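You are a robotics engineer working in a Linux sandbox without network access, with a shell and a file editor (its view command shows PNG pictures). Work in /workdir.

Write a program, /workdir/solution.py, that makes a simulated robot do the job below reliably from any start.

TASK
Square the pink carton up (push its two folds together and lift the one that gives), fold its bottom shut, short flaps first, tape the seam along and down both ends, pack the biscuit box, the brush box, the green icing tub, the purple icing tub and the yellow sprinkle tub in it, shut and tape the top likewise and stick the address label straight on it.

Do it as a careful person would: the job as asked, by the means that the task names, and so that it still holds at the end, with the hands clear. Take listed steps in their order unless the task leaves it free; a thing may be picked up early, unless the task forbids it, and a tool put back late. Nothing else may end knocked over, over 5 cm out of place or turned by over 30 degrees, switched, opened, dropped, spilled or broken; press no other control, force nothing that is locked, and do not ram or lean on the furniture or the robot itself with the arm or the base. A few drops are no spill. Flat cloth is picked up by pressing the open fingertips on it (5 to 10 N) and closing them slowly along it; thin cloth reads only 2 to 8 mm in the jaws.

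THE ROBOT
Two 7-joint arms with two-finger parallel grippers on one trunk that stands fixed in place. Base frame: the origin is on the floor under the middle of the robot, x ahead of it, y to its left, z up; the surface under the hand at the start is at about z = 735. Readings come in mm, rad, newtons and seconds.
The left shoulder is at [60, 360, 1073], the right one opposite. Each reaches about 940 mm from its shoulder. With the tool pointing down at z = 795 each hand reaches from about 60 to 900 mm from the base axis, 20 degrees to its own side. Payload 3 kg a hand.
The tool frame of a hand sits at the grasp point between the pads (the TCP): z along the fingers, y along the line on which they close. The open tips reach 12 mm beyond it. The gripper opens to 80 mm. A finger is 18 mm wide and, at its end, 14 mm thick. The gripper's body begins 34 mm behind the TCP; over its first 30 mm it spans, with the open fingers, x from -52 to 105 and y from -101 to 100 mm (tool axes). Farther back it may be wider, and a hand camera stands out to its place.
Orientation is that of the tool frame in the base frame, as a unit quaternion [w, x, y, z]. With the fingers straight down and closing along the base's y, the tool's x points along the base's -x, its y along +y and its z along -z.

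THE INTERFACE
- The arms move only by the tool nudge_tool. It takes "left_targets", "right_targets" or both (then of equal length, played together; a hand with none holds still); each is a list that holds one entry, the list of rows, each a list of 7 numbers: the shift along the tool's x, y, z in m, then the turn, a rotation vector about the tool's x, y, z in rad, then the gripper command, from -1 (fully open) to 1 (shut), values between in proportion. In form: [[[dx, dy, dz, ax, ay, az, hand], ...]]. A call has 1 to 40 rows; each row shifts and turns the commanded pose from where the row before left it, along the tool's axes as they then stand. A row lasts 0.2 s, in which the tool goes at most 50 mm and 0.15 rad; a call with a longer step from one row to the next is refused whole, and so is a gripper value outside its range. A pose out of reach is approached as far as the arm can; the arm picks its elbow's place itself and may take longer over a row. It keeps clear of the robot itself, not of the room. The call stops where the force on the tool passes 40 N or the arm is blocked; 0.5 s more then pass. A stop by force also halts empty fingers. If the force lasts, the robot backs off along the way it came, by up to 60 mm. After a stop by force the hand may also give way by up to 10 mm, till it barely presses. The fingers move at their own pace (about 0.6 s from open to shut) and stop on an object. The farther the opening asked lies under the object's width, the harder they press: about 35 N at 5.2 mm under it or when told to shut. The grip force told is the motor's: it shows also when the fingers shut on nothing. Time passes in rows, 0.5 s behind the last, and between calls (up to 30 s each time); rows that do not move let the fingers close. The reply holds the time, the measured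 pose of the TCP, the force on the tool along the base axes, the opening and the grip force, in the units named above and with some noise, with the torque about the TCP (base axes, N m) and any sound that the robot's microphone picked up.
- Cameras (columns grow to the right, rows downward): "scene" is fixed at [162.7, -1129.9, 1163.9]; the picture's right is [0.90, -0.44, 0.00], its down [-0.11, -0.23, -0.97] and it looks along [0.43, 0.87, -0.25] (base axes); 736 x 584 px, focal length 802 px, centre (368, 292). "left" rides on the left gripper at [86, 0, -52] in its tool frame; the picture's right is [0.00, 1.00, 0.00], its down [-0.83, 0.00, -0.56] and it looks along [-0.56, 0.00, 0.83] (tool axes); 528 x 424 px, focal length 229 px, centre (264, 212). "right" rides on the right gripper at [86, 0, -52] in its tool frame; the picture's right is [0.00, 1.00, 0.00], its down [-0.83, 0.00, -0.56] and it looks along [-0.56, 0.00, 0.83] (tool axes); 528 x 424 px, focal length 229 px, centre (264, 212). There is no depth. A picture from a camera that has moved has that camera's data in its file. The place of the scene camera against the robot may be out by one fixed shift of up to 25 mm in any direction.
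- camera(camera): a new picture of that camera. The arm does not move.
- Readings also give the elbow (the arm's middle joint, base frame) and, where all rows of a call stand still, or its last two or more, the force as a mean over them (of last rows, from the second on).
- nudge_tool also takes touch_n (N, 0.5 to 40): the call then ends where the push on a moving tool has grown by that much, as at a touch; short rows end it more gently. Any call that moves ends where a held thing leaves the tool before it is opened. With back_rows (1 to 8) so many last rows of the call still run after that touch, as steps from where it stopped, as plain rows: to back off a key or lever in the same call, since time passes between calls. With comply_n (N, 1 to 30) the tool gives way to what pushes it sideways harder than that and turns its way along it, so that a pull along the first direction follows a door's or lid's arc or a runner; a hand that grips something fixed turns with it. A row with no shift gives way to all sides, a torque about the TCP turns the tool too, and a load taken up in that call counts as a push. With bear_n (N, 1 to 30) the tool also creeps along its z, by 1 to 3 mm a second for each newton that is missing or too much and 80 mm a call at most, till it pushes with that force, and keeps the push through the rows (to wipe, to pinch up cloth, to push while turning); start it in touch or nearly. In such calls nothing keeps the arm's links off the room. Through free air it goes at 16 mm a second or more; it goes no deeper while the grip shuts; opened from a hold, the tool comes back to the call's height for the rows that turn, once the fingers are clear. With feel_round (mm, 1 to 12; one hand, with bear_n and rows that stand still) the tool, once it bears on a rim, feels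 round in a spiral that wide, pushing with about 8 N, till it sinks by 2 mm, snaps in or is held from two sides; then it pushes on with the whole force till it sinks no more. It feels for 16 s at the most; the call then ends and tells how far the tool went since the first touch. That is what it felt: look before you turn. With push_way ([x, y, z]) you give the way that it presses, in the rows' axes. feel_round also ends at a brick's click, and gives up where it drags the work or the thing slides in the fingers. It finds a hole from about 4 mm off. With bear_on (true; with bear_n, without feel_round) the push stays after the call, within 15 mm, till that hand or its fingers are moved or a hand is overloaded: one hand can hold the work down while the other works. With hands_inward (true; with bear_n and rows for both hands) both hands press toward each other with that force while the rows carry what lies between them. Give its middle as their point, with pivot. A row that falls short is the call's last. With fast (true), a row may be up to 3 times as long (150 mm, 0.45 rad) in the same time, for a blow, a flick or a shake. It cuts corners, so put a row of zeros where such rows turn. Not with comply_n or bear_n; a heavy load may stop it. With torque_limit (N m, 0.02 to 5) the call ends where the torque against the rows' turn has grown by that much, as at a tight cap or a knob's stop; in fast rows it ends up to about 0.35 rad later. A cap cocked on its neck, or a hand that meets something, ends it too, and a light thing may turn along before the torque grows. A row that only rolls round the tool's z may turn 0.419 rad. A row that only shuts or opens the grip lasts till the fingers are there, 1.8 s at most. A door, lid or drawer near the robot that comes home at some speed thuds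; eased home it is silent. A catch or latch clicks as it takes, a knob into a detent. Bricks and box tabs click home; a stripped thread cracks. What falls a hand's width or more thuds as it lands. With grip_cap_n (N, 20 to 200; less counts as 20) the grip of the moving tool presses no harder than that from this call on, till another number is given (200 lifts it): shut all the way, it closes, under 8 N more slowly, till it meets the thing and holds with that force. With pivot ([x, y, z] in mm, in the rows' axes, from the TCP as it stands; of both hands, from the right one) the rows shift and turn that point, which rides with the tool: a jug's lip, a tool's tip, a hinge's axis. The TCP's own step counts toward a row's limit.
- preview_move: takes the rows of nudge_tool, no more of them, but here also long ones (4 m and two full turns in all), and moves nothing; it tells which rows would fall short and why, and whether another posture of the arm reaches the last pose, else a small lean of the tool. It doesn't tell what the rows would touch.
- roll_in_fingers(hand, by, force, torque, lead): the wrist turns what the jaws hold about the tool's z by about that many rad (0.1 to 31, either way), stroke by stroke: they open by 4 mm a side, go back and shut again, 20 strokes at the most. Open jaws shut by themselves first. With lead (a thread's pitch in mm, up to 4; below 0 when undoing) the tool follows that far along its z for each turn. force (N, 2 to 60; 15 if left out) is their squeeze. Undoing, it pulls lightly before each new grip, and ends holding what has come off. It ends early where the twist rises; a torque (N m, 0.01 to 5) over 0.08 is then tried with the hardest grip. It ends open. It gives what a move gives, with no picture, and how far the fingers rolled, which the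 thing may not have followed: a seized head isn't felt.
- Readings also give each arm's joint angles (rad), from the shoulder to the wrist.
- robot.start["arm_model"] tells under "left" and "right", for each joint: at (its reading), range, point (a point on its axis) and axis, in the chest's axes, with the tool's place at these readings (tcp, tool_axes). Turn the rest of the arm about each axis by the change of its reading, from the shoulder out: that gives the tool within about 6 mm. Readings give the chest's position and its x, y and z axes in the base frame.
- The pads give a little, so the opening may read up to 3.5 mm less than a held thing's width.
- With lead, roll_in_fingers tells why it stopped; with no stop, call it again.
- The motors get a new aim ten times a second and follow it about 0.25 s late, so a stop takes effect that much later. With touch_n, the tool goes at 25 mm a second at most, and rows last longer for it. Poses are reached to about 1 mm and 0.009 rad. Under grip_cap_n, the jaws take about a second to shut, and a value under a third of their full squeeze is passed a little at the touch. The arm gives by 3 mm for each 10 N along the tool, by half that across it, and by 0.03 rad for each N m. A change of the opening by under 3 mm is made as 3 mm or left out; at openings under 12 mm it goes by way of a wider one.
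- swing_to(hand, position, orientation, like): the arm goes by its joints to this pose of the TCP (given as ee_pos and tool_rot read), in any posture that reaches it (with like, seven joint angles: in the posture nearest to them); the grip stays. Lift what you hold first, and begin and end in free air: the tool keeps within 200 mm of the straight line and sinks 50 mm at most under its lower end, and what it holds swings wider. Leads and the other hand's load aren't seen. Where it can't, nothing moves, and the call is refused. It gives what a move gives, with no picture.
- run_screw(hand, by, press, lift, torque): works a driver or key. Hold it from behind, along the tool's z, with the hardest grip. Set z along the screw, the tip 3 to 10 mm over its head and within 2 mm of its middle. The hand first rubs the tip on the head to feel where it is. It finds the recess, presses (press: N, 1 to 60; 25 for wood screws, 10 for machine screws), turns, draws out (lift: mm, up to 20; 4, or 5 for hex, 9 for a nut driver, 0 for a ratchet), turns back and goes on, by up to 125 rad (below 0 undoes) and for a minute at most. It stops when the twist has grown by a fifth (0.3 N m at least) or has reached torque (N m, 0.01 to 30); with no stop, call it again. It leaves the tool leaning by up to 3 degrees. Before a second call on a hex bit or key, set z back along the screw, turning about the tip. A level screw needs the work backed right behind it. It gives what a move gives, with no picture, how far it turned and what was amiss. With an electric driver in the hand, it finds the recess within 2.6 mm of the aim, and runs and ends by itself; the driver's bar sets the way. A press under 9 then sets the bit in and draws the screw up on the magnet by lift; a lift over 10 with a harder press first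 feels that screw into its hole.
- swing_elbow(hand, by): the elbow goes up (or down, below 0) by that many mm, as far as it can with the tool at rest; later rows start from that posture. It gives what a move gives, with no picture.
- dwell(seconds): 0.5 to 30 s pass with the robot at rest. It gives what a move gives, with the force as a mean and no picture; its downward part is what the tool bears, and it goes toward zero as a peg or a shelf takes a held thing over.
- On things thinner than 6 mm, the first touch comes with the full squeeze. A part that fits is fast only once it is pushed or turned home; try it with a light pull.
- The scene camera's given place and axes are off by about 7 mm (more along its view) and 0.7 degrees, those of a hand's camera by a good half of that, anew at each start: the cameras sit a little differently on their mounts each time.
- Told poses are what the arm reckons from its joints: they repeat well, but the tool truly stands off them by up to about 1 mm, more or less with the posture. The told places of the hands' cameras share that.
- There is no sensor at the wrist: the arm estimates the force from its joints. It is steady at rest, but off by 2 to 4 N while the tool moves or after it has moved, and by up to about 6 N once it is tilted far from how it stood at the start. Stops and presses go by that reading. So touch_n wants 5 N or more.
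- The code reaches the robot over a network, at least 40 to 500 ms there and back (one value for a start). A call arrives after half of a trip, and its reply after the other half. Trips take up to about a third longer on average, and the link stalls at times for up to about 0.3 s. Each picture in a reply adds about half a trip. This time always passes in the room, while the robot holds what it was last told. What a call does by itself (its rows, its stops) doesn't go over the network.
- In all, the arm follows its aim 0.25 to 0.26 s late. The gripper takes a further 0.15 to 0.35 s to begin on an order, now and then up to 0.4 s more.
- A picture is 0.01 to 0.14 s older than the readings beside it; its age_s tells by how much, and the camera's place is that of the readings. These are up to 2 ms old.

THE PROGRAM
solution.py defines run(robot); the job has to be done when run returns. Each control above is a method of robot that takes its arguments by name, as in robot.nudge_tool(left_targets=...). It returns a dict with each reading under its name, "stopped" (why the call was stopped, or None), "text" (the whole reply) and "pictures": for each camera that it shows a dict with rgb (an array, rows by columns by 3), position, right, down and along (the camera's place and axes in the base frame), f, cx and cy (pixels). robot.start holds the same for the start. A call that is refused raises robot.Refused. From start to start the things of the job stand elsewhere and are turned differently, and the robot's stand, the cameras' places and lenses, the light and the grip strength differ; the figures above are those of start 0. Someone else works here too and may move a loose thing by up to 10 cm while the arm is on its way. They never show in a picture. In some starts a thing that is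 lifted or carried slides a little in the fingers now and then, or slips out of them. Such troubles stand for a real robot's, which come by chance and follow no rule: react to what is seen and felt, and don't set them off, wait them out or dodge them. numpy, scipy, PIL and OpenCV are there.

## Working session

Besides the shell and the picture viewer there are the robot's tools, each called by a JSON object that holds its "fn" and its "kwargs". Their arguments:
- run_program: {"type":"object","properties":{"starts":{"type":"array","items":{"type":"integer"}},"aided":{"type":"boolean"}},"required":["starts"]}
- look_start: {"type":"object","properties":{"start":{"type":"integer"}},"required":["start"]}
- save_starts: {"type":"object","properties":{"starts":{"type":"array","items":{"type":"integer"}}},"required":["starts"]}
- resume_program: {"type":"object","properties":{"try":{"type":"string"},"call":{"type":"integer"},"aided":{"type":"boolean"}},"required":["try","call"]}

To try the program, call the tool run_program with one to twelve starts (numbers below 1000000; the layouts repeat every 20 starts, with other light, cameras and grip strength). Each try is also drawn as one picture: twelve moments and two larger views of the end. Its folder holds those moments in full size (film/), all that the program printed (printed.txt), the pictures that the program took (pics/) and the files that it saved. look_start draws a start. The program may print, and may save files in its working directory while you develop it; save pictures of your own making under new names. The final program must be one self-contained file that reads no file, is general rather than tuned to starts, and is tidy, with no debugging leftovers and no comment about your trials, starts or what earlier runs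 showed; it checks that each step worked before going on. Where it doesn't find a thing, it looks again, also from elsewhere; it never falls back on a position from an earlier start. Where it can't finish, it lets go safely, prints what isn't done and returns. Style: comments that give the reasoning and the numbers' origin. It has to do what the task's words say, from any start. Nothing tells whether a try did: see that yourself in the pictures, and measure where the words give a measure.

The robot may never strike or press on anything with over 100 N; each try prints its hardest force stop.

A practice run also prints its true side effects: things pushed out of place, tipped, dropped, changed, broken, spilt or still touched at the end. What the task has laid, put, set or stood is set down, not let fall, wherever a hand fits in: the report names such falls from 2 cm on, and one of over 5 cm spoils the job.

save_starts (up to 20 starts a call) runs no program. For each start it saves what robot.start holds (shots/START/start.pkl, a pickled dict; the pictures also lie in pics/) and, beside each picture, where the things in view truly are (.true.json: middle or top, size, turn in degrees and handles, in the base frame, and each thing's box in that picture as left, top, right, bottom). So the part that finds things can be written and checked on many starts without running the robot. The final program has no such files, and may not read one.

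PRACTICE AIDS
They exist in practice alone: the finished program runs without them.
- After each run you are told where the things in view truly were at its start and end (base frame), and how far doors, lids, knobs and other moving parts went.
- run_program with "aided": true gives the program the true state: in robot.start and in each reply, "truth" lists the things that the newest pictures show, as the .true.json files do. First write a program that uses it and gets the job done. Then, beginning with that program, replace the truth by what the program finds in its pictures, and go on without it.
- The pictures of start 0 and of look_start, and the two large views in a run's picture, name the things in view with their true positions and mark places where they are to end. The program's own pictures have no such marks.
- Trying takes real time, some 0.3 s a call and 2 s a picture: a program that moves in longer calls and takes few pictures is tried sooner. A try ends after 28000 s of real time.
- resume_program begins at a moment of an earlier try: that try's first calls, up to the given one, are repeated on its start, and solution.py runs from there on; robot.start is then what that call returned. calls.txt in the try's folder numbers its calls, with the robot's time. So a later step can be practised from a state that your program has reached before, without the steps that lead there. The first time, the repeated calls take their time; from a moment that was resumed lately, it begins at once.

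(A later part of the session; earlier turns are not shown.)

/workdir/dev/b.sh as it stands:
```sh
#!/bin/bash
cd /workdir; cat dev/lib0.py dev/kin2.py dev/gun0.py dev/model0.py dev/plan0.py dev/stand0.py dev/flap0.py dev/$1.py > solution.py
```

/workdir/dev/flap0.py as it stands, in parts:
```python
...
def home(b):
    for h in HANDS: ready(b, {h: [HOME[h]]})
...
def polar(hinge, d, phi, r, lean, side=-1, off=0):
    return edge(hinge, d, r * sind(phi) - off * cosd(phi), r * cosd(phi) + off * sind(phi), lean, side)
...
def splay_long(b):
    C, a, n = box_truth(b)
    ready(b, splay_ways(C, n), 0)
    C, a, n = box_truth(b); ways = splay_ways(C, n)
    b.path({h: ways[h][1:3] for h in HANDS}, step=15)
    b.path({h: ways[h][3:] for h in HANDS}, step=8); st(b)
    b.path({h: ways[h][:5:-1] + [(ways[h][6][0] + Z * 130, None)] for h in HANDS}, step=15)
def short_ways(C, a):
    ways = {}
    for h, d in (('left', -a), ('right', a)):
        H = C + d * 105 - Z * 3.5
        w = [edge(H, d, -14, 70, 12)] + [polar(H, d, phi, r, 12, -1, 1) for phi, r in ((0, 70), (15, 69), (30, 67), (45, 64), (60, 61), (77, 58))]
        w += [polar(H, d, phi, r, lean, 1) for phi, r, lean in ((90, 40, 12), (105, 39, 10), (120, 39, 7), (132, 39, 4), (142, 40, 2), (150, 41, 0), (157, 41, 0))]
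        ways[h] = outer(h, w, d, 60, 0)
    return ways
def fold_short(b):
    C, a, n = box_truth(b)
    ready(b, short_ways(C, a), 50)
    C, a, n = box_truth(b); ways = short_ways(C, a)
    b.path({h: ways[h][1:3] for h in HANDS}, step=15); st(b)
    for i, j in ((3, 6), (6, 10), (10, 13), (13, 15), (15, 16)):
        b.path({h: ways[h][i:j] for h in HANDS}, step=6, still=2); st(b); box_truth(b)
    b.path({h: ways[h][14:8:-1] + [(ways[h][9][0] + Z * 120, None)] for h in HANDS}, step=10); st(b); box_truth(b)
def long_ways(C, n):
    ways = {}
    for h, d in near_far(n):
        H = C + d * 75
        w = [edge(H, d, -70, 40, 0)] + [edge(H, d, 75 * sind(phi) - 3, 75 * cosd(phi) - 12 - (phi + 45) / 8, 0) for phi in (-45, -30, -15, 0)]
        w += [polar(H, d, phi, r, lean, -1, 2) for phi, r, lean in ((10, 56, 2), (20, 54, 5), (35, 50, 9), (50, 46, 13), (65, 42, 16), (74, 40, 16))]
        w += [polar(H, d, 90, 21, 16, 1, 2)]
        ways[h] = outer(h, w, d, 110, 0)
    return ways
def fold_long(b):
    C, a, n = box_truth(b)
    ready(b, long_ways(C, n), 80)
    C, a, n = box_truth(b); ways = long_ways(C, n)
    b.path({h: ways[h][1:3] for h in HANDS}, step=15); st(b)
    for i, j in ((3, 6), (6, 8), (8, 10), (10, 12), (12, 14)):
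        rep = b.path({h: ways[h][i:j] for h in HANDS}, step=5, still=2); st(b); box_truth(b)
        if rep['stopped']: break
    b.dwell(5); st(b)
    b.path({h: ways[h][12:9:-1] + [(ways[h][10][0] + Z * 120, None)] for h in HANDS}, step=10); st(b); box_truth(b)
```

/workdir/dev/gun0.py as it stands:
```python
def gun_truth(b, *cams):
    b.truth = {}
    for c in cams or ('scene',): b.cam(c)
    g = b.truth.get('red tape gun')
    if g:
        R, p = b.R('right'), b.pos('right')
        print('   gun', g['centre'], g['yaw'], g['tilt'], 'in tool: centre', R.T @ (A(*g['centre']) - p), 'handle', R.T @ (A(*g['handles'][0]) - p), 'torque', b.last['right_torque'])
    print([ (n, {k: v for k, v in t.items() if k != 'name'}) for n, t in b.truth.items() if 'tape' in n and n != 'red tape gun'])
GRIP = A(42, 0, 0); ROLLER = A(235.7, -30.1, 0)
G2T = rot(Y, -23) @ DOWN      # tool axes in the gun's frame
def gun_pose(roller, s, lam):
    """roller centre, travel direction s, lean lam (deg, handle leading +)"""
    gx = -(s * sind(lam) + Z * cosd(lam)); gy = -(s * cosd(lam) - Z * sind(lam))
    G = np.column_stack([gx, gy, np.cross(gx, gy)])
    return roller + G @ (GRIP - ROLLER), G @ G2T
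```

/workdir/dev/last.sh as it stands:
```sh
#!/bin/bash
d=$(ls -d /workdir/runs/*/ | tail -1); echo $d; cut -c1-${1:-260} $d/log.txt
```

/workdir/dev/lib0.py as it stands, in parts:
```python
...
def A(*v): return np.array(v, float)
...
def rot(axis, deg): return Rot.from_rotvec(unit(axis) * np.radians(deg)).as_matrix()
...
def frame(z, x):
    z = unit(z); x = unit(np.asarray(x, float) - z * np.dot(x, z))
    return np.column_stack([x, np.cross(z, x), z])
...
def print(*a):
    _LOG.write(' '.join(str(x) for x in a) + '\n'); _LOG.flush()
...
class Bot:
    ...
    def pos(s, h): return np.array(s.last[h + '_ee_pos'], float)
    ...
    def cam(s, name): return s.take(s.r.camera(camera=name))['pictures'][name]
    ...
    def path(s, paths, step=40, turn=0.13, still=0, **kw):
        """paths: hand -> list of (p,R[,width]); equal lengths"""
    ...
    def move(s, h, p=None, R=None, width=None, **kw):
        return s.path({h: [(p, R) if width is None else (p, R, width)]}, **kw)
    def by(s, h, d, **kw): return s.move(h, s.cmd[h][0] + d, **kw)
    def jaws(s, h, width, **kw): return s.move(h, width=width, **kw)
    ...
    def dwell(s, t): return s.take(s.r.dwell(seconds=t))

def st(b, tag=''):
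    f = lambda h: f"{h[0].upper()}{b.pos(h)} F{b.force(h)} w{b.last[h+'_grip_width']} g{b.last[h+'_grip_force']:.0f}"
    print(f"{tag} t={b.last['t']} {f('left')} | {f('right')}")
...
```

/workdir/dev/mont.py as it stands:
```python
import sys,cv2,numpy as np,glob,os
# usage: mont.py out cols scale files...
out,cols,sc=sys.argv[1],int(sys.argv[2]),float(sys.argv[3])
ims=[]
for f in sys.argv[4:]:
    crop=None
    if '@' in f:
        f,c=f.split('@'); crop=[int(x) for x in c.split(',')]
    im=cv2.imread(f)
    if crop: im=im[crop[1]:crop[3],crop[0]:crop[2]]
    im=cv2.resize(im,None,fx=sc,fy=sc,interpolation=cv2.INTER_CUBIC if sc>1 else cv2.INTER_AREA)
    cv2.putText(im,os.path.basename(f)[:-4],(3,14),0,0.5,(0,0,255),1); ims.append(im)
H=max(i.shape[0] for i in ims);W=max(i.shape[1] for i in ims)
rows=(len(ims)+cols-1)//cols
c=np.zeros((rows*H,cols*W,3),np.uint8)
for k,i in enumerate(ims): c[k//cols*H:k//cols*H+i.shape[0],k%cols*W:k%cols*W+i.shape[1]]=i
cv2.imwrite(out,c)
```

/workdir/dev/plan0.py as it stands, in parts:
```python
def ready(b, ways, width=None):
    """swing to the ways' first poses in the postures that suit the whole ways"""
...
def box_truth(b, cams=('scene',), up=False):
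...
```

{"fn": "resume_program", "kwargs": {"try": "runs/020_start4", "call": 24, "aided": true}}

```text
start 4: the program ran to its end; ended at 158 s after 52 calls; force stops 0; side effects: none; picture: runs/024_start4/film.png
truly, at the start (base frame, mm): pink carton middle [505.0, 48.0, 737.0], turned -88.0 degrees; biscuit box middle [765.0, 119.0, 752.0], turned -30.0 degrees; pink carton inside top [460.0, 46.0, 813.0], turned -88.0 degrees; brush box middle [735.0, -85.0, 745.0], turned -105.0 degrees; green icing tub middle [747.0, -213.0, 753.0], turned -69.0 degrees; purple icing tub middle [537.0, 416.0, 753.0], turned -84.0 degrees; yellow sprinkle tub middle [409.0, 281.0, 753.0], turned -60.0 degrees; address label middle [744.0, 262.0, 810.0], turned -62.0 degrees; pink carton back top flap middle [600.0, -98.0, 746.0], turned to 0.0 degrees (shut 90.0, open 0.0); pink carton right top flap middle [597.0, -128.0, 739.0], turned to -0.0 degrees (shut 90.0, open 0.0); pink carton back wall middle [511.0, -102.0, 746.0], turned to 178.0 degrees (shut 90.0, open 0.0); pink carton right wall middle [513.0, -132.0, 739.0], turned to 2.0 degrees (shut 90.0, open 0.0); pink carton back bottom flap middle [423.0, -106.0, 746.0], turned to 0.0 degrees (shut 90.0, open 0.0); pink carton right bottom flap middle [428.0, -136.0, 739.0], turned to -0.0 degrees (shut 90.0, open 0.0); pink carton front top flap middle [594.0, 52.0, 737.0], turned to 0.0 degrees (shut 90.0, open 0.0); red tape gun middle [541.0, -348.0, 764.0], turned 9.0 degrees
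truly, at the end (base frame, mm): pink carton middle [380.0, 9.0, 861.0], turned -104.0 degrees; biscuit box middle [765.0, 119.0, 752.0], turned -30.0 degrees; pink carton inside top [454.0, -9.0, 906.0], turned -104.0 degrees; brush box middle [735.0, -85.0, 745.0], turned -105.0 degrees; green icing tub middle [747.0, -213.0, 753.0], turned -69.0 degrees; purple icing tub middle [537.0, 416.0, 753.0], turned -84.0 degrees; yellow sprinkle tub middle [409.0, 281.0, 753.0], turned -60.0 degrees; address label middle [744.0, 262.0, 810.0], turned -62.0 degrees; pink carton right bottom flap middle [438.0, -76.0, 910.0], turned to 87.0 degrees (shut 90.0, open 0.0); pink carton left bottom flap middle [470.0, 57.0, 910.0], turned to 86.6 degrees (shut 90.0, open 0.0); pink carton right wall middle [429.0, -113.0, 861.0], turned to 89.3 degrees (shut 90.0, open 0.0); pink carton back bottom flap middle [503.0, -22.0, 940.0], turned to 43.6 degrees (shut 90.0, open 0.0); pink carton left wall middle [479.0, 94.0, 861.0], turned to 89.3 degrees (shut 90.0, open 0.0); pink carton front bottom flap middle [403.0, 4.0, 942.0], turned to 39.7 degrees (shut 90.0, open 0.0); pink carton back wall middle [529.0, -28.0, 861.0], turned to 90.7 degrees (shut 90.0, open 0.0); red tape gun middle [541.0, -348.0, 764.0], turned 9.0 degrees
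truly, parts that move: pink carton back top flap turns from 90 (shut) to 0 (open) degrees: 0 at the start, 0 to 0.9 on the way, 0.9 at the end; pink carton right top flap turns from 90 (shut) to 0 (open) degrees: -0 at the start, -0 to -0 on the way, -0 at the end; pink carton back wall turns from 90 (shut) to 0 (open) degrees: 178 at the start, 89.5 to 178 on the way, 90.7 at the end; pink carton right wall turns from 90 (shut) to 0 (open) degrees: 2 at the start, 2 to 90.5 on the way, 89.3 at the end; pink carton back bottom flap turns from 90 (shut) to 0 (open) degrees: 0 at the start, -89.5 to 82.2 on the way, 43.6 at the end; pink carton right bottom flap turns from 90 (shut) to 0 (open) degrees: -0 at the start, -0 to 149.1 on the way, 87 at the end; pink carton front top flap turns from 90 (shut) to 0 (open) degrees: 0 at the start, -0.1 to 1 on the way, 0.7 at the end; pink carton left bottom flap turns from 90 (shut) to 0 (open) degrees: 0 at the start, 0 to 149.1 on the way, 86.6 at the end
```

```bash
cd /workdir; dev/last.sh
```

```text
/workdir/runs/024_start4/
box [454.1 -10.2 911.5] -105.0 90 bbf=0.0 bw=89.5 fbf=0.0 lbf=0.0 lw=90.5 rbf=-0.0 rtf=-0.0 rw=90.5
ready left 0.21 [0.96, -0.51, -0.15, 2.69, -0.26, 0.79, 0.73]
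ready right 0.21 [-0.78, 0.99, 1.62, 1.84, -0.8, 1.52, -1.85]
box [454.1 -10.2 911.5] -105.0 90 bbf=0.0 btf=0.5 bw=89.5 fbf=0.0 ftf=0.1 lbf=0.0 lw=90.5 rbf=-0.0 rw=90.5
 t=73.4 L[330.1  22.2 927.7] F[-1.6 -0.7  5. ] w0.0 g18 | R[578.9 -43.6 928.3] F[2.  0.2 5.7] w0.0 g19
ready left 0.68 [0.27, -0.4, -0.07, 2.36, -0.03, 1.18, 0.22]
ready right 0.68 [0.06, -0.4, 0.11, 2.36, 0.05, 1.18, 0.15]
box [453.9  -9.6 911.5] -104.0 90 bbf=-45.0 bw=90.9 fbf=-45.4 lbf=0.0 lw=89.1 rbf=-0.0 rw=89.1
ready left 0.32 [-0.14, -0.26, 0.46, 2.39, 0.39, 1.0, -1.72]
ready right 0.32 [0.43, -0.5, -0.06, 2.67, 0.18, 0.86, -1.06]
box [453.9  -9.6 911.5] -104.0 90 bbf=-45.0 bw=90.9 fbf=-45.4 lbf=0.0 ltf=0.0 lw=89.1 rbf=-0.0 rw=89.1
 t=93.3 L[484.4 116.7 988.7] F[-1.2  0.2 -1.3] w50.1 g0 | R[ 422.9 -135.8  987.7] F[0.9 0.7 0.8] w50.1 g0
 t=96.3 L[474.2  71.5 977.6] F[1.  4.5 2.1] w50.1 g0 | R[434.3 -91.2 976.9] F[ 0.7 -3.2  0.8] w50.1 g0
box [453.2  -9.7 911.5] -103.0 90 bbf=-44.9 bw=91.2 fbf=-45.3 lbf=31.9 lw=88.8 rbf=31.9 rtf=-0.0 rw=88.8
 t=99.8 L[467.9  46.2 924.1] F[-1.1 -1.7  4.6] w50.1 g0 | R[441.2 -66.  923.8] F[2.8 1.2 4.8] w50.1 g0
box [453.2  -9.7 911.5] -103.0 90 bbf=-44.9 bw=91.2 fbf=-45.3 lbf=90.0 lw=88.8 rbf=90.2 rtf=-0.0 rw=88.8
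 t=102.4 L[469.6  54.3 896.8] F[-4.  -3.2  3.6] w50.4 g0 | R[438.9 -74.2 896.4] F[2.2 2.  4.9] w50.1 g0
box [453.2  -9.7 911.5] -103.0 90 bbf=-46.7 bw=91.2 lbf=128.6 ltf=0.0 lw=88.7 rbf=129.4 rtf=-0.0 rw=88.8
 t=104.3 L[471.7  60.6 888.7] F[-3.  -4.9  6.6] w50.1 g0 | R[437.7 -81.  888.7] F[2.  3.8 9.7] w50.1 g0
box [453.2  -9.7 911.5] -103.0 90 bbf=-61.3 bw=91.2 lbf=143.4 ltf=0.0 lw=88.7 rbf=144.3 rtf=-0.0 rw=88.8
 t=105.8 L[472.2  64.4 887.2] F[-3.3 -7.3  9.6] w50.1 g0 | R[437.  -83.9 887.2] F[4.5 5.7 9.7] w50.1 g0
box [452.1  -8.9 911.5] -103.0 90 bbf=-65.2 bw=91.3 lbf=149.1 ltf=0.0 lw=88.7 rbf=149.1 rtf=-0.0 rw=88.7
 t=110.7 L[ 466.7   46.8 1042.3] F[ 0.  -0.3 -2.8] w50.1 g0 | R[ 439.9  -66.9 1041.9] F[ 1.8  0.6 -1.2] w50.1 g0
box [452.9  -9.6 911.5] -103.0 90 bbf=-44.9 bw=91.9 fbf=-45.3 lbf=83.0 lw=88.1 rbf=83.4 rtf=-0.0 rw=88.1
ready left 0.68 [0.06, -0.4, 0.11, 2.36, 0.05, 1.18, 0.15]
ready right 0.68 [0.1, -0.4, 0.08, 2.36, 0.03, 1.18, 0.16]
box [452.9  -9.6 911.5] -103.0 90 bbf=-44.9 bw=91.9 fbf=-45.3 lbf=83.0 lw=88.1 rbf=83.4 rw=88.1
ready left 0.07 [1.05, -0.58, -0.19, 2.61, -0.11, 1.1, 0.72]
ready right 0.07 [-0.77, 0.88, 1.6, 1.8, -0.89, 1.45, -1.92]
box [452.9  -9.6 911.5] -103.0 90 bbf=-44.9 bw=91.9 fbf=-45.3 ftf=0.5 lbf=83.0 lw=88.1 rbf=83.4 rw=88.1
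 t=128.2 L[302.   24.8 964. ] F[-0.6 -0.4 -0.1] w80.1 g0 | R[602.7 -44.3 963.6] F[ 0.3 -1.6  1.2] w80.1 g0
 t=131.5 L[348.2  13.7 980.6] F[-3.6 -1.   1.7] w80.1 g0 | R[557.  -33.8 980.1] F[4.1 0.2 0.6] w80.1 g0
box [453.7  -9.4 911.5] -103.0 90 bbf=-14.2 btf=0.6 bw=92.5 fbf=-15.8 lbf=82.9 lw=87.5 rbf=83.3 rw=87.5
 t=134.3 L[376.7   6.9 979.5] F[-1.8  1.  -0.4] w80.1 g0 | R[528.  -26.6 978.7] F[ 2.1 -2.7  0.8] w80.1 g0
box [452.7  -9.5 911.5] -104.0 90 bbf=11.5 btf=0.5 bw=91.6 fbf=10.2 lbf=82.9 lw=88.4 rbf=83.6 rw=88.4
 t=136.6 L[393.6   2.7 965. ] F[-3.7  0.6  1.6] w80.1 g0 | R[510.3 -21.9 965.3] F[ 4.4 -0.7  4.9] w80.1 g0
box [452.2  -9.6 911.5] -104.0 90 bbf=35.9 bw=90.1 fbf=35.2 ftf=1.0 lbf=85.4 lw=89.9 rbf=85.5 rw=89.9
 t=139.1 L[403.2   0.1 943.2] F[-1.9 -0.8  7. ] w80.1 g0 | R[500.5 -19.1 942.6] F[ 2.3 -1.3  7.2] w80.1 g0
box [452.2  -9.6 911.5] -104.0 90 bbf=64.2 bw=90.1 fbf=62.7 ftf=0.8 lbf=88.0 lw=89.9 rbf=88.0 rw=89.9
 t=141.2 L[405.2  -0.3 933.7] F[ 3.5  1.2 12.3] w80.1 g0 | R[498.3 -18.5 932.2] F[-1.1  0.4 11.2] w79.8 g0
box [452.2  -9.6 911.5] -104.0 90 bbf=80.7 btf=0.7 bw=90.1 fbf=77.1 lbf=89.1 lw=89.9 rbf=89.1 rw=89.9
 t=147.1 L[405.4  -0.5 933. ] F[ 3.9  0.5 10.9] w80.1 g0 | R[498.4 -18.3 931.6] F[-1.1  0.8  9.7] w79.8 g0
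 t=150.9 L[ 400.9    1.9 1071.8] F[-0.6 -0.9 -1.4] w80.1 g0 | R[ 505.  -21. 1072.] F[ 0.9 -1.5  1.3] w80.1 g0
box [454.  -10.4 911.5] -104.0 90 bbf=43.6 bw=90.7 fbf=39.7 ftf=0.7 lbf=86.6 lw=89.3 rbf=87.0 rw=89.3
ready left 0.68 [0.27, -0.4, -0.07, 2.36, -0.03, 1.18, 0.22]
ready right 0.68 [0.06, -0.4, 0.11, 2.36, 0.05, 1.18, 0.15]
box [454.  -10.4 911.5] -104.0 90 bbf=43.6 bw=90.7 fbf=39.7 lbf=86.6 lw=89.3 rbf=87.0 rw=89.3
```

```bash
cd /workdir; cat >> dev/gun0.py <<'EOF'
def pick_gun(b):
    b.cam('scene'); g = b.truth['red tape gun']; G = rot(Z, g['yaw'])
    p = A(*g['handles'][0]) + G @ GRIP; R = G @ G2T
    return [(p + Z * 250, R), (p + Z * 120, R), (p + Z * 30, R), (p, R), (p + Z * 250, R)]
def hold_way(C, a, along=-72):
    R = frame(-Z, -a)
    return [(C + a * along + Z * z, R) for z in (190, 90, 70, 3 + 12.4 - 4)]
def roller_now(b):
    G = b.R('right') @ G2T.T
    return b.pos('right') + G @ (ROLLER - GRIP)
def tape_info(b, *cams):
    b.truth = {}
    for c in cams or ('scene',): b.cam(c)
    g = b.truth.get('red tape gun'); R, p = b.R('right'), b.pos('right')
    print('   roller', roller_now(b), 'gun in tool', g and R.T @ (A(*g['centre']) - p), g and R.T @ (A(*g['handles'][0]) - p), 'tq', b.last['right_torque'])
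    print('   ', ' '.join(f"{''.join(w[0] for w in n.split()[2:])}={t['now']:.1f}" for n, t in sorted(b.truth.items()) if 'now' in t and n.startswith('pink')), [(t['centre'], t['yaw'], t['tilt']) for n, t in b.truth.items() if n == 'pink carton'],
          [(n, {k: v for k, v in t.items() if k != 'name'}) for n, t in b.truth.items() if 'tape' in n and n != 'red tape gun'])
EOF
cat > dev/e14.py <<'EOF'
def run(robot):
    b = Bot(robot)
    C, a, n = box_truth(b); s = -a
    top = C + Z * 3
    def tw(top, s):
        return [gun_pose(top - s * 170 + Z * 60, s, 0), gun_pose(top - s * 140 - Z * 45, s, 0), gun_pose(top - s * 120 + Z * 12, s, 0), gun_pose(top - s * 60 + Z * 12, s, 10), gun_pose(top + s * 60 + Z * 12, s, 45), gun_pose(top + s * 120 - Z * 45, s, 50)]
    w = pick_gun(b)
    ready(b, {'right': w}, 50)
    b.path({'right': w[1:3]}); b.move('right', *w[3], step=5); b.jaws('right', 0, still=4); st(b, 'gripped')
    b.by('right', Z * 20, step=4); b.move('right', *w[4], step=20); tape_info(b)
    C, a, n = box_truth(b); s = -a; top = C + Z * 3
    hw = hold_way(C, a)
    ready(b, {'left': hw}, 64)
    b.path({'left': hw[1:3]}); b.move('left', *hw[3], step=4, still=2); st(b, 'hold'); box_truth(b)
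    w = tw(top, s)
    ready(b, {'right': w}); st(b); tape_info(b)
    b.move('right', *w[1], step=15, still=2); st(b); tape_info(b)
EOF
dev/b.sh e14
```

```text
(no output)
```

{"fn": "resume_program", "kwargs": {"try": "runs/024_start4", "call": 52, "aided": true}}

```text
start 4: the program crashed; ended at 111 s after 2 calls; force stops 0; side effects: none; picture: runs/025_start4/film.png
truly, at the start (base frame, mm): pink carton middle [505.0, 48.0, 737.0], turned -88.0 degrees; biscuit box middle [765.0, 119.0, 752.0], turned -30.0 degrees; pink carton inside top [460.0, 46.0, 813.0], turned -88.0 degrees; brush box middle [735.0, -85.0, 745.0], turned -105.0 degrees; green icing tub middle [747.0, -213.0, 753.0], turned -69.0 degrees; purple icing tub middle [537.0, 416.0, 753.0], turned -84.0 degrees; yellow sprinkle tub middle [409.0, 281.0, 753.0], turned -60.0 degrees; address label middle [744.0, 262.0, 810.0], turned -62.0 degrees; pink carton back top flap middle [600.0, -98.0, 746.0], turned to 0.0 degrees (shut 90.0, open 0.0); pink carton right top flap middle [597.0, -128.0, 739.0], turned to -0.0 degrees (shut 90.0, open 0.0); pink carton back wall middle [511.0, -102.0, 746.0], turned to 178.0 degrees (shut 90.0, open 0.0); pink carton right wall middle [513.0, -132.0, 739.0], turned to 2.0 degrees (shut 90.0, open 0.0); pink carton back bottom flap middle [423.0, -106.0, 746.0], turned to 0.0 degrees (shut 90.0, open 0.0); pink carton right bottom flap middle [428.0, -136.0, 739.0], turned to -0.0 degrees (shut 90.0, open 0.0); pink carton front top flap middle [594.0, 52.0, 737.0], turned to 0.0 degrees (shut 90.0, open 0.0); red tape gun middle [541.0, -348.0, 764.0], turned 9.0 degrees
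truly, at the end (base frame, mm): pink carton middle [383.0, 22.0, 861.0], turned -104.0 degrees; biscuit box middle [765.0, 119.0, 752.0], turned -30.0 degrees; pink carton inside top [458.0, 4.0, 906.0], turned -104.0 degrees; brush box middle [735.0, -85.0, 745.0], turned -105.0 degrees; green icing tub middle [747.0, -213.0, 753.0], turned -69.0 degrees; purple icing tub middle [537.0, 416.0, 753.0], turned -84.0 degrees; yellow sprinkle tub middle [409.0, 281.0, 753.0], turned -60.0 degrees; address label middle [744.0, 262.0, 810.0], turned -62.0 degrees; pink carton left bottom flap middle [473.0, 70.0, 919.0], turned to 73.7 degrees (shut 90.0, open 0.0); pink carton right bottom flap middle [442.0, -65.0, 903.0], turned to 97.9 degrees (shut 90.0, open 0.0); pink carton front bottom flap middle [357.0, 29.0, 939.0], turned to -45.3 degrees (shut 90.0, open 0.0); pink carton back bottom flap middle [558.0, -25.0, 939.0], turned to -45.1 degrees (shut 90.0, open 0.0); pink carton right wall middle [432.0, -102.0, 861.0], turned to 88.3 degrees (shut 90.0, open 0.0); pink carton left wall middle [483.0, 106.0, 861.0], turned to 88.3 degrees (shut 90.0, open 0.0); pink carton back wall middle [532.0, -19.0, 861.0], turned to 91.7 degrees (shut 90.0, open 0.0); pink carton right top flap middle [432.0, -102.0, 777.0], turned to -0.0 degrees (shut 90.0, open 0.0)
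truly, parts that move: pink carton back top flap turns from 90 (shut) to 0 (open) degrees: 0 at the start, 0 to 0.8 on the way, 0.5 at the end; pink carton right top flap turns from 90 (shut) to 0 (open) degrees: -0 at the start, -0 to -0 on the way, -0 at the end; pink carton back wall turns from 90 (shut) to 0 (open) degrees: 178 at the start, 89.5 to 178 on the way, 91.7 at the end; pink carton right wall turns from 90 (shut) to 0 (open) degrees: 2 at the start, 2 to 90.5 on the way, 88.3 at the end; pink carton back bottom flap turns from 90 (shut) to 0 (open) degrees: 0 at the start, -89.9 to 0.2 on the way, -45.1 at the end; pink carton right bottom flap turns from 90 (shut) to 0 (open) degrees: -0 at the start, -0 to 172 on the way, 97.9 at the end; pink carton front top flap turns from 90 (shut) to 0 (open) degrees: 0 at the start, -0.2 to 0.1 on the way, 0 at the end; pink carton left bottom flap turns from 90 (shut) to 0 (open) degrees: 0 at the start, 0 to 131.1 on the way, 73.7 at the end
Traceback (most recent call last):
  File "solution.py", line 353, in run
    w = pick_gun(b)
  File "solution.py", line 210, in pick_gun
    b.cam('scene'); g = b.truth['red tape gun']; G = rot(Z, g['yaw'])
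                        ~~~~~~~^^^^^^^^^^^^^^^^
KeyError: 'red tape gun'
```

```bash
cd /workdir; dev/last.sh; tail -3 $(ls -d runs/*/ | tail -1)calls.txt; python3 dev/mont.py v/m.png 2 0.9 $(ls $(ls -d runs/*/ | tail -1)pics/*scene.png | tail -2)
```

```text
/workdir/runs/025_start4/
box [456.7   1.3 911.5] -104.0 90 bbf=-45.1 bw=91.7 fbf=-45.3 lbf=73.7 lw=88.3 rbf=97.9 rtf=-0.0 rw=88.3
52 110.6 s camera
53 110.9 s camera
54 111.1 s camera
```

View /workdir/v/m.png

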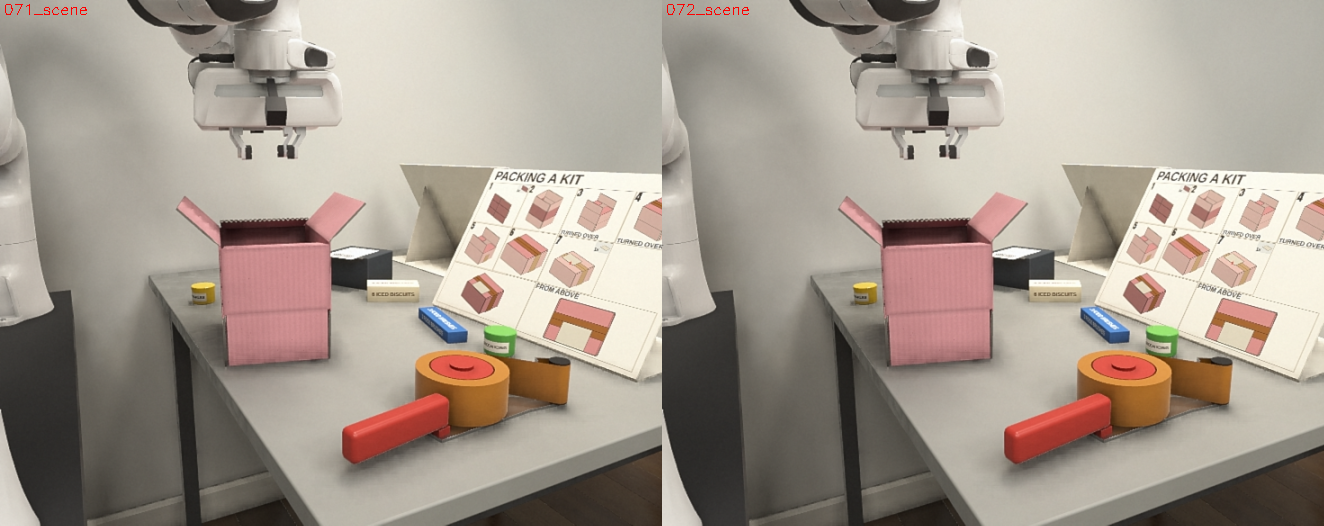

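```bash
cd /workdir; python3 - <<'EOF'
import re
s=open('dev/gun0.py').read()
s=s.replace("b.cam('scene'); g = b.truth['red tape gun']; G","b.cam('scene'); g = b.truth.get('red tape gun') or {'yaw': 9, 'handles': [[452, -381, 764]]}; G")
open('dev/gun0.py','w').write(s)
s=open('dev/e14.py').read()
s=s.replace("    C, a, n = box_truth(b); s = -a\n    top = C + Z * 3\n","    home(b); fold_long(b); home(b)\n")
open('dev/e14.py','w').write(s)
EOF
dev/b.sh e14; cat > dev/pic.sh <<'EOF'
#!/bin/bash
# pic.sh n cols scale [cam]
cd /workdir; d=$(ls -d runs/*/ | tail -1); python3 dev/mont.py v/m.png $2 $3 $(ls ${d}pics/*${4:-scene}.png | tail -$1 | sed "s/$/$5/")
EOF
chmod +x dev/pic.sh
```

```text
(no output)
```

{"fn": "resume_program", "kwargs": {"try": "runs/024_start4", "call": 52, "aided": true}}

```text
start 4: the program ran to its end; ended at 178 s after 38 calls; force stops 4, the hardest at 50 N; side effects: parcel gun is still touched; parcel back bottom is still touched; parcel front bottom is still touched; picture: runs/026_start4/film.png
truly, at the start (base frame, mm): pink carton middle [505.0, 48.0, 737.0], turned -88.0 degrees; biscuit box middle [765.0, 119.0, 752.0], turned -30.0 degrees; pink carton inside top [460.0, 46.0, 813.0], turned -88.0 degrees; brush box middle [735.0, -85.0, 745.0], turned -105.0 degrees; green icing tub middle [747.0, -213.0, 753.0], turned -69.0 degrees; purple icing tub middle [537.0, 416.0, 753.0], turned -84.0 degrees; yellow sprinkle tub middle [409.0, 281.0, 753.0], turned -60.0 degrees; address label middle [744.0, 262.0, 810.0], turned -62.0 degrees; pink carton back top flap middle [600.0, -98.0, 746.0], turned to 0.0 degrees (shut 90.0, open 0.0); pink carton right top flap middle [597.0, -128.0, 739.0],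 turned to -0.0 degrees (shut 90.0, open 0.0); pink carton back wall middle [511.0, -102.0, 746.0], turned to 178.0 degrees (shut 90.0, open 0.0); pink carton right wall middle [513.0, -132.0, 739.0], turned to 2.0 degrees (shut 90.0, open 0.0); pink carton back bottom flap middle [423.0, -106.0, 746.0], turned to 0.0 degrees (shut 90.0, open 0.0); pink carton right bottom flap middle [428.0, -136.0, 739.0], turned to -0.0 degrees (shut 90.0, open 0.0); pink carton front top flap middle [594.0, 52.0, 737.0], turned to 0.0 degrees (shut 90.0, open 0.0); red tape gun middle [541.0, -348.0, 764.0], turned 9.0 degrees
truly, at the end (base frame, mm): pink carton middle [539.0, 7.0, 862.0], turned 175.0 degrees; biscuit box middle [765.0, 119.0, 752.0], turned -30.0 degrees; pink carton inside top [533.0, -70.0, 906.0], turned 175.0 degrees; brush box middle [735.0, -85.0, 745.0], turned -105.0 degrees; green icing tub middle [747.0, -213.0, 753.0], turned -69.0 degrees; purple icing tub middle [537.0, 416.0, 753.0], turned -84.0 degrees; yellow sprinkle tub middle [409.0, 281.0, 753.0], turned -60.0 degrees; pink carton right bottom flap middle [461.0, -65.0, 903.0], turned to 97.3 degrees (shut 90.0, open 0.0); red tape gun middle [714.0, -84.0, 1009.0], turned 142.0 degrees; pink carton right wall middle [423.0, -60.0, 861.0], turned to 87.6 degrees (shut 90.0, open 0.0); pink carton back bottom flap middle [520.0, -144.0, 950.0], turned to 3.0 degrees (shut 90.0, open 0.0); pink carton front bottom flap middle [539.0, 6.0, 950.0], turned to 1.1 degrees (shut 90.0, open 0.0); pink carton back wall middle [520.0, -146.0, 862.0], turned to 92.4 degrees (shut 90.0, open 0.0); pink carton left bottom flap middle [600.0, -74.0, 919.0], turned to 73.7 degrees (shut 90.0, open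 0.0); pink carton right top flap middle [423.0, -60.0, 777.0], turned to -0.0 degrees (shut 90.0, open 0.0); pink carton left wall middle [636.0, -79.0, 862.0], turned to 87.6 degrees (shut 90.0, open 0.0)
truly, parts that move: pink carton back top flap turns from 90 (shut) to 0 (open) degrees: 0 at the start, -0.8 to 1.2 on the way, -0.8 at the end; pink carton right top flap turns from 90 (shut) to 0 (open) degrees: -0 at the start, -0 to -0 on the way, -0 at the end; pink carton back wall turns from 90 (shut) to 0 (open) degrees: 178 at the start, 90.3 to 178 on the way, 92.4 at the end; pink carton right wall turns from 90 (shut) to 0 (open) degrees: 2 at the start, 2 to 89.7 on the way, 87.6 at the end; pink carton back bottom flap turns from 90 (shut) to 0 (open) degrees: 0 at the start, -45.1 to 20 on the way, 3 at the end; pink carton right bottom flap turns from 90 (shut) to 0 (open) degrees: -0 at the start, -0 to 97.9 on the way, 97.3 at the end; pink carton front top flap turns from 90 (shut) to 0 (open) degrees: 0 at the start, -1.1 to 0.6 on the way, 0.6 at the end; pink carton left bottom flap turns from 90 (shut) to 0 (open) degrees: 73.7 at the start, 73.7 to 75.5 on the way, 73.7 at the end
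```

```bash
cd /workdir; dev/last.sh; tail -1 $(ls -d runs/*/ | tail -1)calls.txt; dev/pic.sh 2 2 0.9
```

```text
/workdir/runs/026_start4/
ready left 0.68 [0.06, -0.4, 0.11, 2.36, 0.05, 1.18, 0.15]
ready right 0.68 [0.11, -0.4, 0.07, 2.36, 0.03, 1.18, 0.16]
box [456.7   1.3 911.5] -104.0 90 bbf=-45.1 bw=91.7 fbf=-45.3 lbf=73.7 lw=88.3 rbf=97.9 rw=88.3
ready left 0.12 [0.8, -0.59, 0.02, 2.63, 0.01, 1.1, 0.56]
ready right 0.12 [-0.73, 0.88, 1.58, 1.77, -0.89, 1.45, -1.9]
box [456.7   1.3 911.5] -104.0 90 bbf=-45.1 bw=91.7 fbf=-45.3 ftf=0.1 lbf=73.7 lw=88.3 rbf=97.9 rw=88.3
 t=127.2 L[307.3  37.7 963.5] F[-0.9  0.7  0.2] w80.1 g0 | R[605.5 -36.2 964.5] F[-0.1 -0.8  1.9] w80.1 g0
 t=130.5 L[353.1  26.5 980.3] F[-2.4  1.6 -1.8] w80.1 g0 | R[559.7 -24.7 980.5] F[ 3.2 -0.7  0.3] w80.1 g0
box [456.5   1.8 911.5] -104.0 90 bbf=-14.4 bw=92.1 fbf=-14.3 ftf=0.3 lbf=73.7 lw=87.9 rbf=97.8 rw=87.9
 t=133.2 L[380.7  19.6 978.6] F[-7.2  2.5  0.2] w80.1 g0 | R[532.7 -17.5 979.8] F[ 5.7 -1.6  0.7] w80.1 g0
box [457.1   0.1 911.5] -104.0 90 bbf=10.9 bw=90.3 fbf=9.1 ftf=0.6 lbf=74.0 lw=89.7 rbf=97.8 rw=89.7
   >> stopped in row 5 (left hand): the force on the tool passed its limit at 50 N (the readings are from after the stop); the commanded pose is now the measured one
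 t=135.0 L[381.3  18.1 968.8] F[-4.7 -0.3  0.8] w80.1 g0 | R[535.5 -22.7 976. ] F[ 5.1 -3.7  1. ] w80.1 g0
box [461.    0.5 911.5] -104.0 90 bbf=12.8 bw=90.8 fbf=7.4 ftf=-0.7 lbf=74.3 lw=89.2 rbf=97.8 rw=89.2
 t=140.9 L[381.   18.3 969.1] F[-5.   0.2  1. ] w80.1 g0 | R[534.7 -22.  976.1] F[ 5.1 -2.2  1.9] w80.1 g0
   >> stopped in row 4 (right hand): the force on the tool passed its limit at 49 N (the readings are from after the stop); the commanded pose is now the measured one
 t=142.3 L[381.2  18.4 952.4] F[-6.4  1.5 -0.6] w80.1 g0 | R[537.6 -22.9 967.1] F[ 5.4 -3.3  1.2] w80.1 g0
box [466.9  -0.1 911.5] -105.0 90 bbf=20.0 bw=92.6 fbf=0.5 ftf=0.5 lbf=75.1 lw=87.4 rbf=97.8 rw=87.4
   >> stopped (left hand): the force on the tool passed its limit at 44 N (the readings are from after the stop); the commanded pose is now the measured one
ready left 0.68 [0.13, -0.4, 0.05, 2.36, 0.02, 1.18, 0.17]
ready right 0.68 [0.06, -0.4, 0.11, 2.36, 0.05, 1.18, 0.15]
ready right 0.24 [-0.47, -0.44, 0.49, 2.76, 0.63, 0.44, -0.66]
gripped t=157.0 L[416.8  72.2 983.5] F[-0.8 -0.2 -0.3] w80.1 g0 | R[ 492.4 -374.8  763.4] F[ 1.9 -1.1  2.2] w22.1 g24
   roller [ 689.1 -374.5 1013.2] gun in tool [-48.2  17.9  20.2] [ 37.    0.1 -16.7] tq [-0.1, 0.27, 0.09]
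    bbf=3.1 bw=92.4 fbf=1.3 ftf=0.6 lbf=74.7 rbf=97.3 rtf=-0.0 rw=87.6 [([539.0, 9.0, 861.0], 175.0, 90)] []
box [529.2 -66.9 911.5] 175.0 90 bbf=3.1 bw=92.4 fbf=1.3 ftf=0.6 lbf=74.7 rbf=97.3 rtf=-0.0 rw=87.6
ready left 0.80 [0.68, 0.07, 0.13, 1.9, -0.01, 1.17, 0.73]
   >> stopped in row 14 (left hand): the force on the tool passed its limit at 44 N (the readings are from after the stop); the commanded pose is now the measured one
hold t=170.3 L[458.8 -63.6 954.1] F[-0.4 -0.1  3. ] w64.1 g0 | R[ 493.1 -374.8 1013.5] F[ 2.4 -0.3 -3. ] w22.1 g23
box [530.2 -69.9 912.5] 175.0 90 bbf=3.2 bw=92.4 fbf=1.0 lbf=73.7 lw=87.6 rbf=97.3 rtf=-0.0 rw=87.6
ready right -0.23 [0.38, 0.38, -0.25, 1.58, 1.35, 1.25, 1.28]
 t=175.2 L[458.5 -63.2 954.1] F[0.5 0.  2.3] w64.1 g0 | R[ 728.6  -84.5 1168.2] F[ 3.6 -1.6 -4.5] w21.8 g24
   roller [700.1 -80.5 974.3] gun in tool [-49.9  17.   21.6] [ 36.6  -0.3 -15.7] tq [-0.16, 0.13, 0.51]
    bbf=3.0 bw=92.4 fbf=1.1 lbf=73.7 lw=87.6 rbf=97.3 rtf=-0.0 rw=87.6 [([539.0, 7.0, 862.0], 175.0, 90)] []
 t=178.1 L[458.5 -63.2 954.1] F[ 1.1 -0.1  1.9] w64.1 g0 | R[ 697.5  -82.3 1062.9] F[ 3.5 -1.3 -2.6] w21.8 g25
   roller [666.1 -81.7 869.4] gun in tool [-49.3  16.9  21.6] [ 36.5   0.3 -16.7] tq [-0.27, 0.23, 0.65]
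    bbf=3.0 bw=92.4 fbf=1.1 lbf=73.7 lw=87.6 rbf=97.3 rtf=-0.0 rw=87.6 [([539.0, 7.0, 862.0], 175.0, 90)] []
90 178.3 s camera
```

View /workdir/v/m.png

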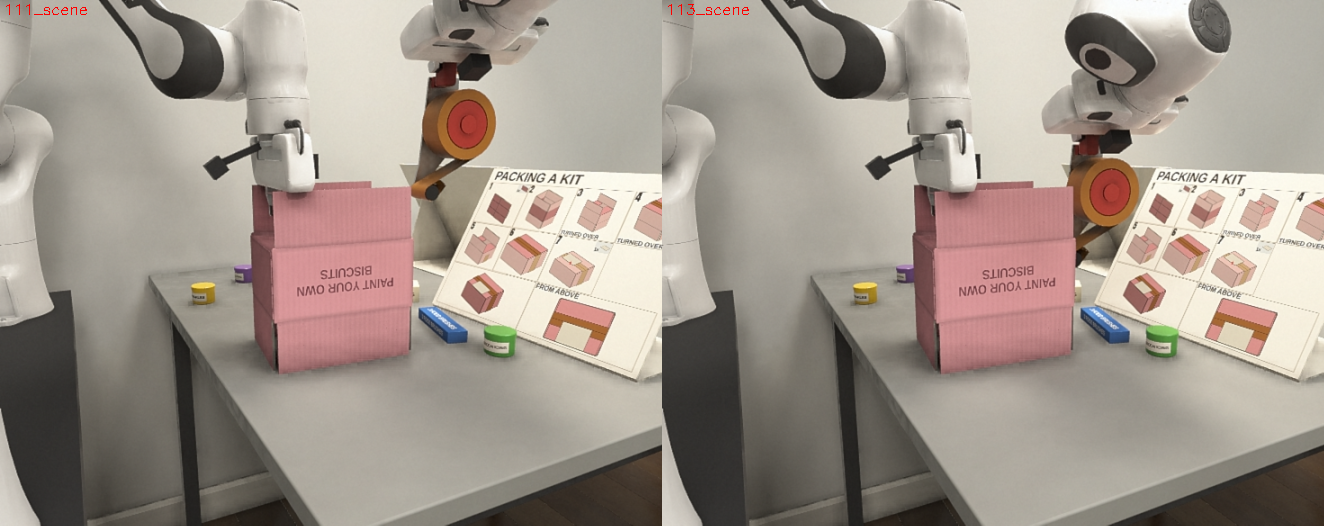

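```bash
cd /workdir; python3 - <<'EOF'
s=open('dev/flap0.py').read()
s=s.replace("(142, 40, 2), (150, 41, 0), (157, 41, 0))","(142, 40, 2), (153, 40, 0), (164, 38.5, 0))")
s=s.replace("((3, 6), (6, 10), (10, 13), (13, 15), (15, 16))","((3, 10), (10, 16))")
s=s.replace("        w += [polar(H, d, 90, 21, 16, 1, 2)]\n","        w += [polar(H, d, 84, 22, 16, 1, 2)]\n")
s=s.replace("((3, 6), (6, 8), (8, 10), (10, 12), (12, 14))","((3, 8), (8, 10), (10, 14))").replace("    b.dwell(5); st(b)\n","")
open('dev/flap0.py','w').write(s)
s=open('dev/e14.py').read()
s=s.replace("    home(b); fold_long(b); home(b)\n","    splay_long(b); home(b); fold_short(b); home(b); fold_long(b); home(b)\n")
open('dev/e14.py','w').write(s)
EOF
dev/b.sh e14
```

```text
(no output)
```

{"fn": "resume_program", "kwargs": {"try": "runs/020_start4", "call": 24, "aided": true}}

```text
start 4: the program ran to its end; ended at 176 s after 59 calls; force stops 0; side effects: parcel back bottom is still touched; parcel front bottom is still touched; parcel gun is still touched; picture: runs/027_start4/film.png
truly, at the start (base frame, mm): pink carton middle [505.0, 48.0, 737.0], turned -88.0 degrees; biscuit box middle [765.0, 119.0, 752.0], turned -30.0 degrees; pink carton inside top [460.0, 46.0, 813.0], turned -88.0 degrees; brush box middle [735.0, -85.0, 745.0], turned -105.0 degrees; green icing tub middle [747.0, -213.0, 753.0], turned -69.0 degrees; purple icing tub middle [537.0, 416.0, 753.0], turned -84.0 degrees; yellow sprinkle tub middle [409.0, 281.0, 753.0], turned -60.0 degrees; address label middle [744.0, 262.0, 810.0], turned -62.0 degrees; pink carton back top flap middle [600.0, -98.0, 746.0], turned to 0.0 degrees (shut 90.0, open 0.0); pink carton right top flap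 middle [597.0, -128.0, 739.0], turned to -0.0 degrees (shut 90.0, open 0.0); pink carton back wall middle [511.0, -102.0, 746.0], turned to 178.0 degrees (shut 90.0, open 0.0); pink carton right wall middle [513.0, -132.0, 739.0], turned to 2.0 degrees (shut 90.0, open 0.0); pink carton back bottom flap middle [423.0, -106.0, 746.0], turned to 0.0 degrees (shut 90.0, open 0.0); pink carton right bottom flap middle [428.0, -136.0, 739.0], turned to -0.0 degrees (shut 90.0, open 0.0); pink carton front top flap middle [594.0, 52.0, 737.0], turned to 0.0 degrees (shut 90.0, open 0.0); red tape gun middle [541.0, -348.0, 764.0], turned 9.0 degrees
truly, at the end (base frame, mm): pink carton middle [344.0, 15.0, 861.0], turned -102.0 degrees; biscuit box middle [765.0, 119.0, 752.0], turned -30.0 degrees; pink carton inside top [419.0, -2.0, 906.0], turned -102.0 degrees; brush box middle [735.0, -85.0, 745.0], turned -105.0 degrees; green icing tub middle [747.0, -213.0, 753.0], turned -69.0 degrees; purple icing tub middle [537.0, 416.0, 753.0], turned -84.0 degrees; yellow sprinkle tub middle [409.0, 281.0, 753.0], turned -60.0 degrees; address label middle [744.0, 262.0, 810.0], turned -62.0 degrees; pink carton left bottom flap middle [432.0, 64.0, 908.0], turned to 89.6 degrees (shut 90.0, open 0.0); pink carton back bottom flap middle [464.0, -15.0, 936.0], turned to 50.5 degrees (shut 90.0, open 0.0); red tape gun middle [406.0, -192.0, 1010.0], turned -32.0 degrees; pink carton left wall middle [441.0, 101.0, 861.0], turned to 88.7 degrees (shut 90.0, open 0.0); pink carton front bottom flap middle [381.0, 7.0, 914.0], turned to 87.1 degrees (shut 90.0, open 0.0); pink carton back wall middle [493.0, -21.0, 861.0], turned to 91.3 degrees (shut 90.0, open 0.0); pink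 carton right bottom flap middle [405.0, -71.0, 909.0], turned to 89.4 degrees (shut 90.0, open 0.0); pink carton left top flap middle [441.0, 101.0, 776.0], turned to 0.0 degrees (shut 90.0, open 0.0)
truly, parts that move: pink carton back top flap turns from 90 (shut) to 0 (open) degrees: 0 at the start, -0.2 to 1.1 on the way, -0.2 at the end; pink carton right top flap turns from 90 (shut) to 0 (open) degrees: -0 at the start, -0 to -0 on the way, -0 at the end; pink carton back wall turns from 90 (shut) to 0 (open) degrees: 178 at the start, 89.5 to 178 on the way, 91.3 at the end; pink carton right wall turns from 90 (shut) to 0 (open) degrees: 2 at the start, 2 to 90.5 on the way, 89.1 at the end; pink carton back bottom flap turns from 90 (shut) to 0 (open) degrees: 0 at the start, -90.3 to 78.1 on the way, 50.5 at the end; pink carton right bottom flap turns from 90 (shut) to 0 (open) degrees: -0 at the start, -0 to 157.4 on the way, 89.4 at the end; pink carton front top flap turns from 90 (shut) to 0 (open) degrees: 0 at the start, -0.6 to 0.6 on the way, 0.3 at the end; pink carton left bottom flap turns from 90 (shut) to 0 (open) degrees: 0 at the start, 0 to 157.2 on the way, 89.6 at the end
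```

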